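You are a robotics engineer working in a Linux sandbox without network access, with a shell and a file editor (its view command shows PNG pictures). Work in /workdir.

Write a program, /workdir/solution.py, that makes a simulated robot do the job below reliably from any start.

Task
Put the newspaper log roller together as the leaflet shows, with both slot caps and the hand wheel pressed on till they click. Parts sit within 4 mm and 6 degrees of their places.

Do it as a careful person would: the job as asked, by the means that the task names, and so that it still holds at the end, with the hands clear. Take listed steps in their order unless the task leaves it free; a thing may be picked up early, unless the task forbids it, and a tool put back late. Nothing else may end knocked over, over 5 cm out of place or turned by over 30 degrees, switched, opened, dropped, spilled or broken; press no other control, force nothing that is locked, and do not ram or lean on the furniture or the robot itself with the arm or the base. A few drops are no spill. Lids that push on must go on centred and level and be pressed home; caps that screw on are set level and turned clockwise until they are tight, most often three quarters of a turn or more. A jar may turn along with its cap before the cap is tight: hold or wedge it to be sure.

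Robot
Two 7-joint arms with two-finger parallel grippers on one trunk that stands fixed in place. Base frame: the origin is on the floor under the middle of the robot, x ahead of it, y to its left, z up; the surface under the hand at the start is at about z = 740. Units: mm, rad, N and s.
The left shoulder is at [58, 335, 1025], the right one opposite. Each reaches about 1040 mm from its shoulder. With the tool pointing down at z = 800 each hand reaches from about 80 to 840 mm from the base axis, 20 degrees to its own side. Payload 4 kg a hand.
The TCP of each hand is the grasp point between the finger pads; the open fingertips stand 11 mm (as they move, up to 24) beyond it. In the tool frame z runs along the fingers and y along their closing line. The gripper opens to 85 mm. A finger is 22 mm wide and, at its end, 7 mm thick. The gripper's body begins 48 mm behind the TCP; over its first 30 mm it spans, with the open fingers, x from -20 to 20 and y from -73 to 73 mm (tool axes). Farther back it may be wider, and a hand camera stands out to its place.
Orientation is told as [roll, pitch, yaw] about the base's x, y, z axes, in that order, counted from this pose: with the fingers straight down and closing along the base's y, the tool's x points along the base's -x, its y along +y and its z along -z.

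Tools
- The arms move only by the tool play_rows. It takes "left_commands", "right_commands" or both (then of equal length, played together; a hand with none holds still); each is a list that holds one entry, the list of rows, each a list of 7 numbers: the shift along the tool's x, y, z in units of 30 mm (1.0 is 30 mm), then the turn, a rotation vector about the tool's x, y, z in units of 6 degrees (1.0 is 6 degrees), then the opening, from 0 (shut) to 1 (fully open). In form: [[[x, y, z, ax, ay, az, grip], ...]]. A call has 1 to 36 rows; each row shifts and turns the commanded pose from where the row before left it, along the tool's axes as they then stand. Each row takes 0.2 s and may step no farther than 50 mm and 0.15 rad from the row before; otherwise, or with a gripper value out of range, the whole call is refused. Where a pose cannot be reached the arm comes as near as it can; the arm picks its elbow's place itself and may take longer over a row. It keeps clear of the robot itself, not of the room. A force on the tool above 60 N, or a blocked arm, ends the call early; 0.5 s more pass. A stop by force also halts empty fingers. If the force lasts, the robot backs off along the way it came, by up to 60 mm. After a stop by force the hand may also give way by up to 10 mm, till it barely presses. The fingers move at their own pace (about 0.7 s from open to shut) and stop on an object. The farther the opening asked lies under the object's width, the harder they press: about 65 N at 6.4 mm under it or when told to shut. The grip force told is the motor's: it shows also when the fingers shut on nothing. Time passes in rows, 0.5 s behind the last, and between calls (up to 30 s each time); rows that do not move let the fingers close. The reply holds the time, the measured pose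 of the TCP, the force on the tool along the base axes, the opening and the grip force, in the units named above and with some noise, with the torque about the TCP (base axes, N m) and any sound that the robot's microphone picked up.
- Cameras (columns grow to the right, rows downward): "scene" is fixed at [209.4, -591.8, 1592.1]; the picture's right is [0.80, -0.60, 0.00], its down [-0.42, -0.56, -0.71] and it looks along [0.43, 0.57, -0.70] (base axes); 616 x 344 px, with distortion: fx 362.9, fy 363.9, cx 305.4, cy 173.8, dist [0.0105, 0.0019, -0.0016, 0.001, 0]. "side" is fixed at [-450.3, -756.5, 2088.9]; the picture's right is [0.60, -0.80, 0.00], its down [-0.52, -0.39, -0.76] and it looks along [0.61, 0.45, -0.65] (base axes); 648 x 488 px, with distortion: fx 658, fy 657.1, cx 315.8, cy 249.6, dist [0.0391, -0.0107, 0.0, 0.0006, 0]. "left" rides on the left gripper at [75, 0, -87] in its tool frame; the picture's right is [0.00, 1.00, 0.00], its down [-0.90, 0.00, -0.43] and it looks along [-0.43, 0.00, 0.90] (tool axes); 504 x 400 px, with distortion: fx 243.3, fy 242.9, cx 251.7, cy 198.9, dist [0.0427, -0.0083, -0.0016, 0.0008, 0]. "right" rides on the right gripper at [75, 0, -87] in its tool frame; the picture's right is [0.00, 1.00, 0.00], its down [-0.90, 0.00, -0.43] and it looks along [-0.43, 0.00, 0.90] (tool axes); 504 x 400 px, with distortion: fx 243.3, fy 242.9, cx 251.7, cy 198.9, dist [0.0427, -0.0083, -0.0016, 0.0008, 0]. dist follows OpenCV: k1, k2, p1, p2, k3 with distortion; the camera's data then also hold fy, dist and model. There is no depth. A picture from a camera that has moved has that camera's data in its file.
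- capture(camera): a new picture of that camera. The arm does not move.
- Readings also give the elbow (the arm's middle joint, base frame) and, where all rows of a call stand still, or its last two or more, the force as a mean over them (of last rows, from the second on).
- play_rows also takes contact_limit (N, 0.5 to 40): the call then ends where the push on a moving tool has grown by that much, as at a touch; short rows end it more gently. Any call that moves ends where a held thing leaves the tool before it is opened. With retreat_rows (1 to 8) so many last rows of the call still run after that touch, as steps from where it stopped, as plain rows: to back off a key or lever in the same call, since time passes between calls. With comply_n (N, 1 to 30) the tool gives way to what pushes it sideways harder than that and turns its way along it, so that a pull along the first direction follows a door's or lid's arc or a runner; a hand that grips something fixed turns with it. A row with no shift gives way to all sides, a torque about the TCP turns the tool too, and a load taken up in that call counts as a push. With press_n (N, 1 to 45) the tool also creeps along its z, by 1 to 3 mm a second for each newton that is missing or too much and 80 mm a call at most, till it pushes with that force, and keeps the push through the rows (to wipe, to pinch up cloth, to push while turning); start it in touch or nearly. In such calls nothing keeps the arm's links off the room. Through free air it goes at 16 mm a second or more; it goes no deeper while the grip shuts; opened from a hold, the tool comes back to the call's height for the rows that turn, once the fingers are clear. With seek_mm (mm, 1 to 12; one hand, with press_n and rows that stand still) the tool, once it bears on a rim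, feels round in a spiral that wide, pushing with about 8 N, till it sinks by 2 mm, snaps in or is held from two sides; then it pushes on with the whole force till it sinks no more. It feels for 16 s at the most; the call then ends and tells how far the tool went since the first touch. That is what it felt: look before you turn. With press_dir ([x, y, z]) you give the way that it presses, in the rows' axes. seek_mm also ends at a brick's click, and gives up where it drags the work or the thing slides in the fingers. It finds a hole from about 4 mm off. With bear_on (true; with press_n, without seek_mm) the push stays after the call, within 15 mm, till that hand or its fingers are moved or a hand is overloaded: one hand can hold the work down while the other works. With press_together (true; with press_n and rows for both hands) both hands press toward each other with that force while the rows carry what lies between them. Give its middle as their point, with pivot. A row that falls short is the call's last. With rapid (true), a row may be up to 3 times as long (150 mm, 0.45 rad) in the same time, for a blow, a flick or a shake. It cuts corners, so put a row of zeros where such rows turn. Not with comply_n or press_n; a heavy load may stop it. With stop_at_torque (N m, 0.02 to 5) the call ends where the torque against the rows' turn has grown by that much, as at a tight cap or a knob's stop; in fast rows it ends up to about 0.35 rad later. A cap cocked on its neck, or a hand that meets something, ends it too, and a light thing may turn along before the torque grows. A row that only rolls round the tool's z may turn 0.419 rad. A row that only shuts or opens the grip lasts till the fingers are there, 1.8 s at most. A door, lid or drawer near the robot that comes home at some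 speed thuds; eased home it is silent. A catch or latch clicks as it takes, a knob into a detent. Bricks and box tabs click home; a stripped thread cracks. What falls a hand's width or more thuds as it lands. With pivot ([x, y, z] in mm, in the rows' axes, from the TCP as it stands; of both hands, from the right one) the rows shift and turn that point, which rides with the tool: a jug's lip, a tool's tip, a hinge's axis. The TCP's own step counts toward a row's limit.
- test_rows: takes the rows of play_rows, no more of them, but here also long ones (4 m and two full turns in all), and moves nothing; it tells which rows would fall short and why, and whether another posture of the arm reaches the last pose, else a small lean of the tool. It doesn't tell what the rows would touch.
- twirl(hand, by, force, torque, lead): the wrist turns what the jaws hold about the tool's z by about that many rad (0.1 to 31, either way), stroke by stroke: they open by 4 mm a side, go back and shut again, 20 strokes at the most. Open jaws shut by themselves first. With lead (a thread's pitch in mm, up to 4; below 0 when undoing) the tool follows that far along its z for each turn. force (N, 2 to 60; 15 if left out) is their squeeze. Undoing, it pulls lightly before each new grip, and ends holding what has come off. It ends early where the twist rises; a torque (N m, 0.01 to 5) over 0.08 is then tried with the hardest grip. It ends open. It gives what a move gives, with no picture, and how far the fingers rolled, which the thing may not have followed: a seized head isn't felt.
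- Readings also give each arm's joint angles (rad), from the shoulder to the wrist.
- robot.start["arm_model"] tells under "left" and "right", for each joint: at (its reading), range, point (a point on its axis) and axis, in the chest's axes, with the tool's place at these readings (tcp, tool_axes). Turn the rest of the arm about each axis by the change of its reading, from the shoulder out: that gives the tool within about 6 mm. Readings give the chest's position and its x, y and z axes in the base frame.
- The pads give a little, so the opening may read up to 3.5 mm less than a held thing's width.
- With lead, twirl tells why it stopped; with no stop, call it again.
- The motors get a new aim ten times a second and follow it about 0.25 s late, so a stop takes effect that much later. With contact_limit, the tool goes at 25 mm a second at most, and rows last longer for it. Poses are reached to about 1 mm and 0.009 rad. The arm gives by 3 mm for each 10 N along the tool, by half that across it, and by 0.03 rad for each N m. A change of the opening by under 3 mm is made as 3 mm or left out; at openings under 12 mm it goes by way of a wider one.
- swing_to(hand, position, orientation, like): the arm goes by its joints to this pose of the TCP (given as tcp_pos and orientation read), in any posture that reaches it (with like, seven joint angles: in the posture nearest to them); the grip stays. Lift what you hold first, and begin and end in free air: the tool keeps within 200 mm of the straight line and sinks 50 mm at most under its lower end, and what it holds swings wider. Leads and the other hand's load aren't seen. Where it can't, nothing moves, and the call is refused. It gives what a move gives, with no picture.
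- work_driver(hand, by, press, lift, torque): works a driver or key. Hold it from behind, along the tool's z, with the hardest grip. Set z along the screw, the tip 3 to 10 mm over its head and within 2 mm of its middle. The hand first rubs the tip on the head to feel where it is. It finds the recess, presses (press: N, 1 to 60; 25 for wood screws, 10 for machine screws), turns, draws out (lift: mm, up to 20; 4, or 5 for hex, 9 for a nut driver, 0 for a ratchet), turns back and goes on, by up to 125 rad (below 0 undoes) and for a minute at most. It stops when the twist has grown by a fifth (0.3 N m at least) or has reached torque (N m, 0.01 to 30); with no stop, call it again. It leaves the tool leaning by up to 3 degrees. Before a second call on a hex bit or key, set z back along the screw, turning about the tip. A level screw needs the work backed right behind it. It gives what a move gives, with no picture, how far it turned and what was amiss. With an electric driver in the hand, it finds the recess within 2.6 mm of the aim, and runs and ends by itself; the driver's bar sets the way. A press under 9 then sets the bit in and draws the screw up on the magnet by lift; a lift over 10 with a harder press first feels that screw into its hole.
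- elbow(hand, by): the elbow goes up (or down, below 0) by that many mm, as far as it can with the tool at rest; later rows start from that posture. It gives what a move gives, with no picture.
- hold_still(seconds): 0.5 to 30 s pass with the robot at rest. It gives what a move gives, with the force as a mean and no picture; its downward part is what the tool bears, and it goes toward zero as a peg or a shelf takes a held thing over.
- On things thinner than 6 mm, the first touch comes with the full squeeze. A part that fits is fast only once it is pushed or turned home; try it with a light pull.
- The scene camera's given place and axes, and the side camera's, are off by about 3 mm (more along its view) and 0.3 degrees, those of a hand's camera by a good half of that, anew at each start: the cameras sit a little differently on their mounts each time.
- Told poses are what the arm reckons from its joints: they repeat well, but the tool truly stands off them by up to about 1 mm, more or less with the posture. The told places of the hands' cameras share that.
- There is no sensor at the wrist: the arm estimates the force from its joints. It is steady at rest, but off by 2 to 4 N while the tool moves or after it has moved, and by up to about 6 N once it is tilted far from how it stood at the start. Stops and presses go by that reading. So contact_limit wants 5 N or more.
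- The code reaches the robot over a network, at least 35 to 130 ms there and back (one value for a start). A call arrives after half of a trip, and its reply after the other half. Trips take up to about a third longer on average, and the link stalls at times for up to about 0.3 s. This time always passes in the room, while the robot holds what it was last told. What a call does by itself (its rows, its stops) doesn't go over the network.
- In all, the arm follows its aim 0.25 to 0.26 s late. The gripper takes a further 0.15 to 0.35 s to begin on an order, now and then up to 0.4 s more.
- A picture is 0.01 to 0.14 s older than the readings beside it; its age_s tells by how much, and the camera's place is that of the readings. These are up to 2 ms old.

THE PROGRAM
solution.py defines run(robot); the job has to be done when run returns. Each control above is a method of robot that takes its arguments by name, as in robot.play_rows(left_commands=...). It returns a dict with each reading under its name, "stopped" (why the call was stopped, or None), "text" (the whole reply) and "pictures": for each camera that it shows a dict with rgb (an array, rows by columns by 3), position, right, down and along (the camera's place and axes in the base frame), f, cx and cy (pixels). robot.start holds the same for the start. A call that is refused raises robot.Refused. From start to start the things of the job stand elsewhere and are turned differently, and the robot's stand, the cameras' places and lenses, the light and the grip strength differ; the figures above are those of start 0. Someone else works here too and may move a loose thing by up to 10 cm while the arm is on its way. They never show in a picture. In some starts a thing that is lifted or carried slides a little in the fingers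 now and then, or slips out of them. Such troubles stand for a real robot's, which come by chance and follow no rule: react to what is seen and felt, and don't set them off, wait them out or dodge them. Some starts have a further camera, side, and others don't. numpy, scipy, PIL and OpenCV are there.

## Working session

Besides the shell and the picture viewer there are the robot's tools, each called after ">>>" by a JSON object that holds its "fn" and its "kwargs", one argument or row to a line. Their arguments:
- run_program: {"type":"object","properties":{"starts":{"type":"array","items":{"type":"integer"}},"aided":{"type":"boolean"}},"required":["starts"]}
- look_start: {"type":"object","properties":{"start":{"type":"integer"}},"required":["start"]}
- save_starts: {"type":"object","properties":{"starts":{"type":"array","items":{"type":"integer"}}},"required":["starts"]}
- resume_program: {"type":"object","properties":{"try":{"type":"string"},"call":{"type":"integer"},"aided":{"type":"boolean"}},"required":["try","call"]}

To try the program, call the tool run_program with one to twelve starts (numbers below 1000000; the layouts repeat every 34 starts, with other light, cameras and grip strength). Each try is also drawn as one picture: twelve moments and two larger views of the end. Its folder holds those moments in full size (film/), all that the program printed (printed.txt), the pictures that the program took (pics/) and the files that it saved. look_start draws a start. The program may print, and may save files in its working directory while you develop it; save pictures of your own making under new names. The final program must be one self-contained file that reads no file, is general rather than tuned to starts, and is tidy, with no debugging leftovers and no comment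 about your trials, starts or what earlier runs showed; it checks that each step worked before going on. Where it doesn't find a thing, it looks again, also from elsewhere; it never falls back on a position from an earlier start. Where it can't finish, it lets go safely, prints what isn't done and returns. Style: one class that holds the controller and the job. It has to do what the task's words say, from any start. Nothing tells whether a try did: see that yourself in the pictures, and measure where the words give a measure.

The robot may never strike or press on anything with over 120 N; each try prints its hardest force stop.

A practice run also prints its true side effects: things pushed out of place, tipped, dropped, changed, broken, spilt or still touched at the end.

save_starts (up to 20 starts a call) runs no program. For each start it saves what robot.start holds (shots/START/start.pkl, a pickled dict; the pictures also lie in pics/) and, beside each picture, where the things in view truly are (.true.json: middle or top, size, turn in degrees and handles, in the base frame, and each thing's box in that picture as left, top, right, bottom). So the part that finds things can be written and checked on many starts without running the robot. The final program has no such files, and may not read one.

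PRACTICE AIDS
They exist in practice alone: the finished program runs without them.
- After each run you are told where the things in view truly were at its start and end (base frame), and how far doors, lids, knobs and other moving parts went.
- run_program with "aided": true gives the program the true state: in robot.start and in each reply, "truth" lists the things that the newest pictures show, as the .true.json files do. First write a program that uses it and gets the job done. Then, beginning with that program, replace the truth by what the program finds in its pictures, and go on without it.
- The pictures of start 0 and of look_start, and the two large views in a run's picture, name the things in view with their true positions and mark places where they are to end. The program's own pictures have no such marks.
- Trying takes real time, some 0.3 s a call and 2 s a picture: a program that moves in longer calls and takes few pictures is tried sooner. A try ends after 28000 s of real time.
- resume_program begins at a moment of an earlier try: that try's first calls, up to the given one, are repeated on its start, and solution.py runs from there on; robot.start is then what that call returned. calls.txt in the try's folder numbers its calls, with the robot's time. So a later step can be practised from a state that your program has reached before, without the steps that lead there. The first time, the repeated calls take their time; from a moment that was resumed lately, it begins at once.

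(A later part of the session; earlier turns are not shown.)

View /workdir/view/a.png

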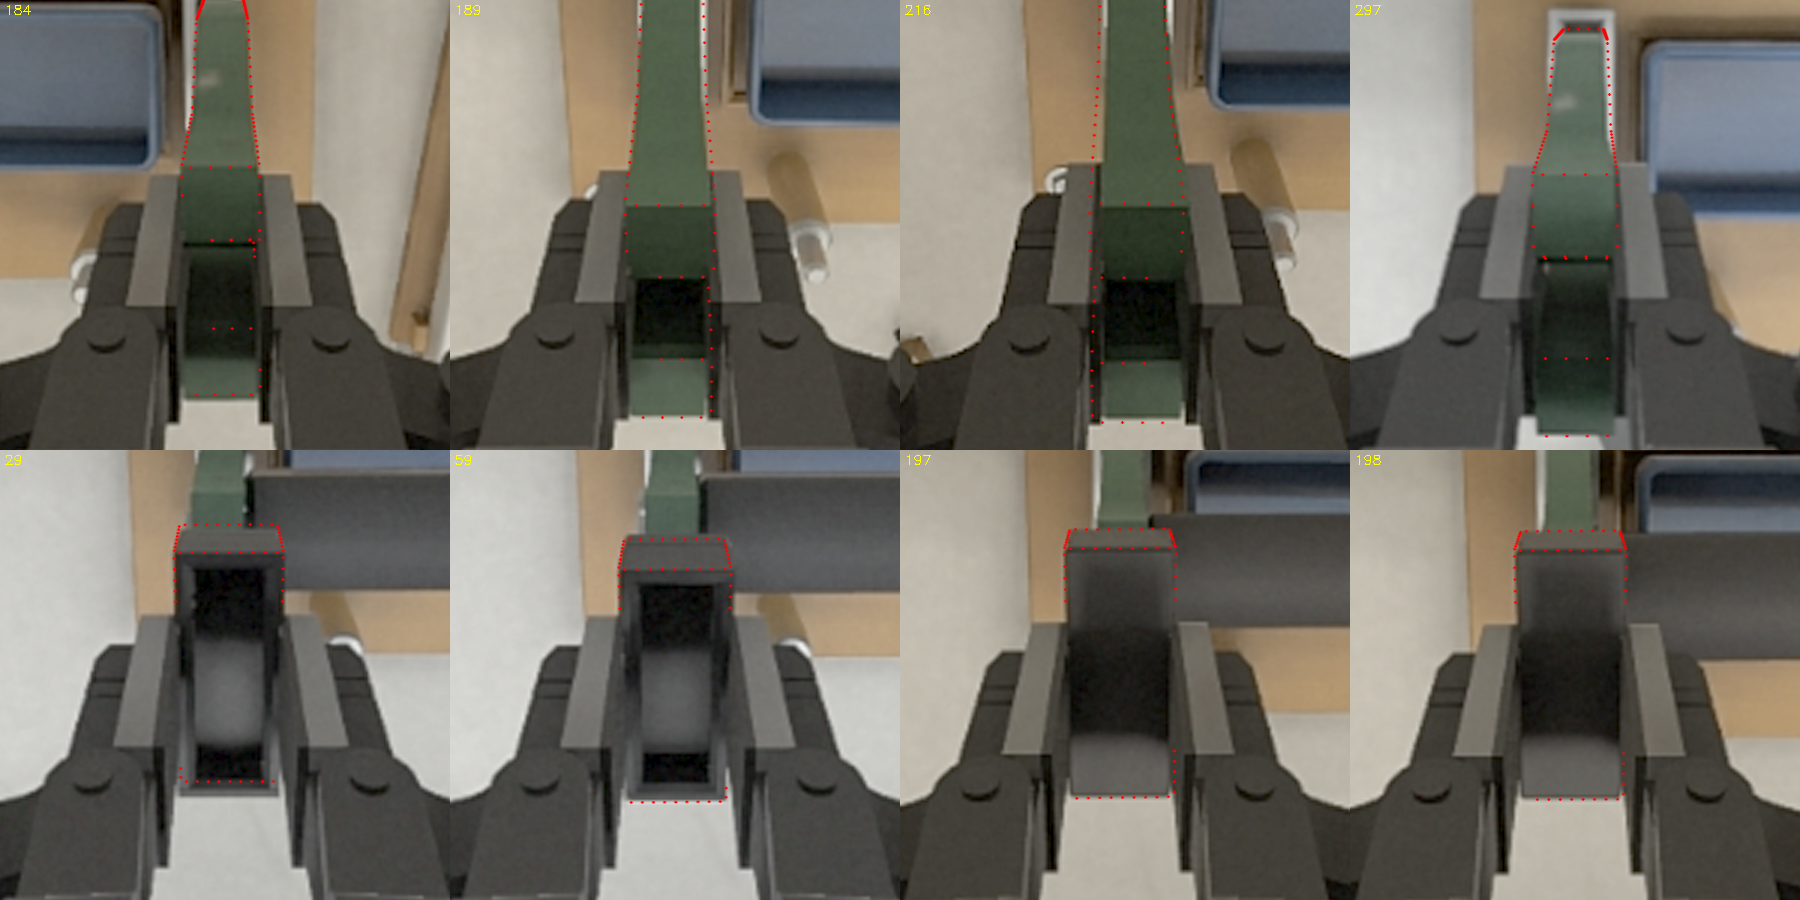

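```bash
cd /workdir && wc -l src/*.py && cat src/a_geo.py src/b_parts.py
```

```text
  141 src/a_geo.py
  177 src/b_parts.py
  484 src/c_vision.py
  185 src/d_reach.py
  437 src/e_job.py
 1424 total
"""Puts the newspaper log roller together as its leaflet shows.

Every thing is a few convex solids. The hand cameras find it by its colour and
outline and measure it by its edges. A grasp is chosen that suits both the
place where a part lies and the place where it belongs; over that place the
part is measured again in the fingers, and then it is lowered by feel.
Units are mm, rad and N; a pose is a 4 x 4 matrix in the robot's base frame.
"""
from functools import lru_cache
from itertools import cycle, product
from types import SimpleNamespace as Data

import cv2
import numpy as np
from numpy.linalg import inv, norm
from scipy.spatial import ConvexHull
from scipy.spatial.transform import Rotation

TABLE = 740.0
TABLE_AREA = ((250, 1000), (-720, 720))
UP = np.array([0.0, 0.0, 1.0])
HANDS = ('left', 'right')


# Poses and solids

def pose(shift=(0, 0, 0), turn=(0, 0, 0)):
    """The pose with this origin and this rotation vector."""
    T = np.eye(4)
    T[:3, :3] = cv2.Rodrigues(np.array(turn, float))[0]
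    T[:3, 3] = shift
    return T


def turned(axis, degrees):
    return pose(turn=np.eye(3)[axis] * np.radians(degrees))


def shifted(T, shift):
    return pose(shift) @ T


def carry(T, points):
    return np.asarray(points, float) @ T[:3, :3].T + T[:3, 3]


def turn_of(T):
    return Rotation.from_matrix(T[:3, :3]).as_rotvec()


def apart(A, B):
    """The distance and the angle in degrees between two poses."""
    return norm(A[:3, 3] - B[:3, 3]), np.degrees(norm(turn_of(inv(A) @ B)))


def box(xs, ys, zs):
    return np.array(list(product(xs, ys, zs)), float)


def rod(axis, centre, radius, ends, sides=24):
    angles = np.arange(sides) * 2 * np.pi / sides
    radius /= np.sqrt(np.cos(np.pi / sides))
    ring = centre + radius * np.c_[np.cos(angles), np.sin(angles)]
    return np.vstack([np.insert(ring, axis, end, axis=1) for end in ends])


def rim(outer, inner, zs, y=0):
    """Four walls round a rectangle, given by its outer and inner half sizes."""
    return ([box((-outer[0], outer[0]), (y + s * inner[1], y + s * outer[1]), zs) for s in (1, -1)]
            + [box((s * inner[0], s * outer[0]), (y - inner[1], y + inner[1]), zs) for s in (1, -1)])


def faces(solid):
    planes = ConvexHull(solid).equations
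    return planes[np.unique(planes.round(5), axis=0, return_index=True)[1]]


def edge_samples(solid, step):
    """Rows of: a point on an edge, the edge's direction, both faces' normals, a weight."""
    hull = ConvexHull(solid)
    rows = []
    for face, neighbours in enumerate(hull.neighbors):
        for k, other in enumerate(neighbours):
            first, second = hull.equations[face, :3], hull.equations[other, :3]
            if other > face and first @ second < 0.99999:
                a, b = solid[np.delete(hull.simplices[face], k)]
                length = norm(b - a)
                count = max(1, int(length / step))
                rows += [[*(a + (i + 0.5) / count * (b - a)), *((b - a) / length), *first, *second,
                          min(1, length / step)] for i in range(count)]
    return np.array(rows)


def shape(body, trim=(), holes=(), step=3.0):
    """A model from the solids that have the thing's colour, its other solids and its holes."""
    solids = [*body, *trim]
    planes = [faces(solid) for solid in solids]
    rows = [edge_samples(hole, step) for hole in holes]
    for solid, own in zip(solids, planes):
        edges = edge_samples(solid, step)
        for other in planes:
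            if other is not own:
                edges = edges[(edges[:, :3] @ other[:, :3].T + other[:, 3]).max(1) > 0.01]
        rows.append(edges)
    rows = np.vstack(rows)
    corners = np.vstack(body)
    low, high = corners.min(0), corners.max(0)
    inside = np.random.default_rng(0).uniform(low, high, (6000, 3))
    inside = inside[gap(stack(planes[:len(body)]), inside) < -0.5][:150]
    return Data(body=body, solids=solids, planes=planes, walls=stack(planes), core=inside,
                points=rows[:, :3], along=rows[:, 3:6], normals=(rows[:, 6:9], rows[:, 9:12]),
                weight=rows[:, 12], smooth=(rows[:, 6:9] * rows[:, 9:12]).sum(1) > 0.85,
                centre=(low + high) / 2, radius=norm(np.vstack(solids) - (low + high) / 2, axis=1).max())


def stack(planes):
    """The face planes of several convex solids, made ready for gap() and hidden()."""
    return Data(planes=np.vstack(planes), starts=np.cumsum([0] + [len(p) for p in planes[:-1]]))


def walls_of(things):
    """The faces of these things, in the base frame."""
    return stack([planes @ back for thing in things for back in [inv(thing.T)] for planes in thing.shape.planes])


def gap(walls, points):
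    """How far each point is at least from the solids; below zero inside one."""
    heights = points @ walls.planes[:, :3].T + walls.planes[:, 3]
    return np.maximum.reduceat(heights, walls.starts, axis=1).min(1)


def hidden(walls, points, eye, grow):
    """Which points the solids, grown by so much, hide from the eye."""
    near = points @ walls.planes[:, :3].T + walls.planes[:, 3] - grow
    far = walls.planes[:, :3] @ eye + walls.planes[:, 3] - grow
    crossing = near / np.where(near == far, 1, near - far)
    enters = np.where(near > 0, np.where(far > 0, 2, crossing), 0)
    leaves = np.where((near <= 0) & (far > 0), crossing, 1)
    return (np.maximum.reduceat(enters, walls.starts, axis=1)
            < np.minimum.reduceat(leaves, walls.starts, axis=1)).any(1)


# The things of the job, each in the axes that it has on the finished machine:
# x away from the robot, y along the shafts to the left, z up.

def cheek_solids():
    def prong(*levels):
        return np.vstack([box((s * inner, s * outer), (-6, 6), (z,)) for inner, outer, z in levels])
    solids = [box((-35, 35), (-6, 6), (-60, -4))]
    for s in (1, -1):
        solids += [prong((6.3, 35, -4), (6.3, 19.7, 25)), prong((6.3, 19.7, 25), (6.3, 19.7, 57), (7.7, 19.7, 60))]
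    return solids


def base_shape():
    trim = rim((32, 95), (29, 92), (18, 23))
    for s in (1, -1):
        trim += rim((39.3, 10.3), (35.5, 6.5), (18, 38), s * 112)
        trim += [rod(2, (-60, s * 70), 8, (18, 62)), rod(2, (-60, s * 70), 4, (62, 78))]
        trim += [rod(2, (x, s * 138), 7, (18, 19), 16) for x in (-72.5, 57.5)]
    return shape([box((-85, 70), (-150, 150), (0, 18))], trim, step=4)


def leaflet_shape():
    """The leaflet's stand, known by the two large pictures at the foot of its sheet."""
    sheet = pose((-96.5, 0, 0)) @ turned(1, -63)
    pictures = ([(16, -32), (16, -163), (86, -163), (86, -32)],
                [(48, 151), (16, 79), (39, 51), (71, 69), (95, 125)])
    body = [carry(sheet, [(*corner, z) for corner in outline for z in (0, -1.5)]) for outline in pictures]
    stand = np.vstack([box((-95.5, 96.5), (-210, 210), (0,)), box((39,), (-210, 210), (264,))])
    return shape(body, [stand], step=8)


def lie(height, turn=np.eye(4), rest=None):
    """A way to lie: the height of the thing's middle, its attitude, and the rest under it."""
    rest = rest and Data(name='rest', colour='wood', shape=shape(rest, step=20))
    return Data(T=pose((0, 0, height)) @ turn, rest=rest)


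def grip(axis, width, points, bites, squeeze=85):
    """A way to hold: the closing axis, where the pads meet it, and how far the tips go past, the best first."""
    return Data(axis=axis, width=width, points=points, bites=bites, shut=max(width - squeeze, 0))


def along_y(offsets, z=0):
    return [(0, y, z) for y in sorted({*offsets, *np.negative(offsets)})]


def trough_shape():
    def outline(x, y, z):
        return np.vstack([box((-x, x), (2.5 - y, y - 2.5), (z,)), box((2.5 - x, x - 2.5), (-y, y), (z,))])
    return shape([np.vstack([outline(26.6, 89.6, -14), outline(27.1, 90.1, 14)])], holes=[box((-25, 25), (-88, 88), (-14, 14.1))])


def shaft_rest(top):
    return [box((-26, 26), (-80, 80), (0, 8))] + [box((-21, 21), (s * 66, s * 80), (8, top)) for s in (1, -1)]


SAME = np.eye(4)
HALF_TURN = [SAME, turned(2, 180)]
ROUND = [turned(1, 15 * k) for k in range(24)]
ON_SIDE, ON_FACE, ON_BACK, UPSIDE_DOWN = turned(1, 90), turned(0, -90), turned(0, 90), turned(1, 180)

BASE = Data(name='base', colour='wood', shape=base_shape(), lies=[lie(0)], twins=[SAME])
LEAFLET = Data(name='leaflet', colour='print', shape=leaflet_shape(), lies=[lie(0)], twins=[SAME])
TROUGH = Data(
    name='water trough', colour='blue', twins=HALF_TURN, shape=trough_shape(), lies=[lie(14)],
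    grips=[grip(0, 55, along_y((0, 12, 35, 70), 5), (10, 5, 0, -2.5), squeeze=5)])
CHEEK = Data(
    name='side cheek', colour='green', twins=HALF_TURN, shape=shape(cheek_solids()),
    lies=[lie(68, rest=[box((-45, 45), (-22, 22), (0, 8)), box((-42, 42), (-13, 13), (8, 26))]),
          lie(60), lie(6, ON_BACK), lie(35, ON_SIDE)],
    grips=[grip(1, 12, [(0, 0, 45)], (14, 7)), grip(0, 70, [(0, 0, -16), (0, 0, -45)], (8, 3, 0, -3)),
           grip(0, 40, [(0, 0, 40)], (8, 3, 0, -3))])
SPINDLE = Data(
    name='winding spindle', colour='steel', twins=ROUND,
    shape=shape([rod(1, (0, 0), 11, (-104.4, 104.4)), rod(1, (0, 0), 6, (104.4, 121)),
                 rod(1, (0, 0), 6, (-148.5, -104.4))], [rod(1, (0, 0), 9, (-134.7, -131.4))]),
    lies=[lie(19, rest=shaft_rest(19)), lie(11)],
    grips=[grip(0, 22, along_y((0, 10, 20, 50, 90)), (8.5, 6, 3))])
ROLLER = Data(
    name='pressure roller', colour='dark', twins=[a @ b for a in HALF_TURN for b in ROUND],
    shape=shape([rod(1, (0, 0), 16, (-104.4, 104.4))], [rod(1, (0, 0), 6, (s * 104.4, s * 121.8)) for s in (1, -1)]),
    lies=[lie(24, rest=shaft_rest(24)), lie(16)],
    grips=[grip(0, 32, along_y((0, 10, 20, 50, 90)), (12, 8, 4))])
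CAP = Data(
    name='slot cap', colour='dark', twins=HALF_TURN, shape=shape([box((-23.4, 23.4), (-9.4, 9.4), (-8, 8))], step=2),
    lies=[lie(8), lie(9.5, ON_BACK), lie(8, UPSIDE_DOWN), lie(23.5, ON_SIDE)],
    grips=[grip(1, 19, [(0, 0, 0)], (5.5, 2, -1, -4)), grip(0, 47, [(0, 0, 0)], (5.5, 2, -1, -4))])
BOARD = Data(
    name='feed board', colour='wood', twins=[a @ b for a in HALF_TURN for b in (SAME, UPSIDE_DOWN)],
    shape=shape([box((-18, 18), (-95, 95), (-6, 6))], holes=[rod(2, (0, s * 70), 4.3, (-6.1, 6.1)) for s in (1, -1)]),
    lies=[lie(6), lie(18, ON_SIDE)],
    grips=[grip(0, 36, along_y((0, 12, 30, 80)), (3.5, 1))])
WHEEL = Data(
    name='hand wheel', colour='yellow', twins=ROUND,
    shape=shape([rod(1, (0, 0), 26, (-16, 1), 32), rod(1, (0, 0), 12, (1, 16))], holes=[rod(1, (0, 0), 7.5, (8, 16.1))]),
    lies=[lie(32, rest=[box((-35, 35), (-42, 28), (0, 8)), box((-25, 25), (-24, 8), (8, 18))]),
          lie(16, ON_BACK), lie(16, ON_FACE), lie(26)],
    grips=[grip(0, 52, [(0, -7.5, 0)], (11, 6, 2, -1))])


COLLAR = np.array([(x, y, 0) for x in (-7, 0, 7) for y in range(-137, -128)], float)


def goal_for(kind, T, depth=0, way=-UP, click=False, let_go=0, lie=None):
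    """Where a part is to go, the depth and way it goes in, and how far short of it the fingers open.

    A goal with a lie is a stopover on the table.
    """
    return Data(kind=kind, T=T, depth=depth, way=np.array(way, float), click=click, let_go=let_go, lie=lie)


STEPS = [goal_for(TROUGH, pose((0, 0, 32)), 5),
         goal_for(CHEEK, pose((0, -112, 78)), 20),
         goal_for(CHEEK, pose((0, 112, 78)), 20),
         goal_for(SPINDLE, pose((0, 0, 80)), 69),
         goal_for(ROLLER, pose((0, 0, 107)), 47),
         goal_for(CAP, pose((0, -112, 136)), 10, click=True),
         goal_for(CAP, pose((0, 112, 136)), 10, click=True),
         goal_for(BOARD, pose((-60, 0, 69)), 15, let_go=9),
         goal_for(WHEEL, pose((0, -151, 80)), 14, way=(0, 1, 0), click=True)]


def thing_at(kind, T, way=None, score=1):
    """A thing of this kind in this pose, and the way it lies on the table if it does."""
    return Data(kind=kind, shape=kind.shape, T=T, way=way, score=score)


def rests_of(things):
    """The holders and rests that these things lie on."""
    return [thing_at(thing.way.rest, thing.T @ inv(thing.way.T)) for thing in things if thing.way and thing.way.rest]


# The gripper, in the tool's axes

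CAMERA = np.array([75.0, 0.0, -87.0])


def tip_reach(opening):
    """How far the fingertips stand beyond the TCP."""
    return 11 + 53.9 * (np.sqrt(1 - ((opening / 2 - 5.1) / 57) ** 2) - 0.755)


@lru_cache(None)
def gripper_shape(opening):
    """What the gripper hides from its own camera."""
    tip, half = tip_reach(opening), opening / 2
    solids = [np.vstack([box((-20, 20), (-20, 20), (-53,)), box((-38, 38), (-34, 34), (-70, -160))])]
    for s in (1, -1):
        def slab(x, ys, zs):
            return box((-x, x), s * np.array(ys), zs)
        solids += [slab(11, (half, half + 6.5), (tip - 37.5, tip)),
                   np.vstack([slab(7, (half + 6, half + 11), (tip - 7,)), slab(13, (half + 2, half + 13), (tip - 40, tip - 50))]),
                   np.vstack([slab(13, (half + 2, half + 13), (tip - 50,)), slab(20, (5, 22), (-80,))]),
                   np.vstack([slab(13, (half + 10, half + 27), (tip - 45,)), slab(13, (half + 31.5,), (tip - 50,)),
                              slab(13, (25, 60 + opening / 7), (-62 - opening / 5, -90))])]
    return Data(solids=solids, planes=[faces(solid) for solid in solids])


@lru_cache(None)
def hand_points(opening):
    """Points all over the gripper, its camera and the wrist, to keep them clear of things."""
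    housing = [box((-59, 105), (-20, 20), (-78, -118)), box((0, 75), (-47, 47), (-135, -160)),
               rod(2, (0, 0), 52, (-160, -360), 8)]
    return np.vstack([*(solids := gripper_shape(opening).solids + housing),
                      *(edge_samples(solid, 7 + 13 * (np.ptp(solid) > 200))[:, :3] for solid in solids)])


def pad_shape(opening):
    """The outline of the two finger pads, by which a hand camera is calibrated."""
    tip, sides = tip_reach(opening), np.array([0.1, 7.2]) + opening / 2
    pads = shape([np.vstack([box((-11, 11), s * sides, (tip - 37.5, tip - 3.5)), box((-7.5, 7.5), s * sides, (tip,))])
                  for s in (1, -1)], step=1.5)
    pads.smooth[:] = True
    pads.weight *= pads.points[:, 2] > tip - 36
    return pads
```

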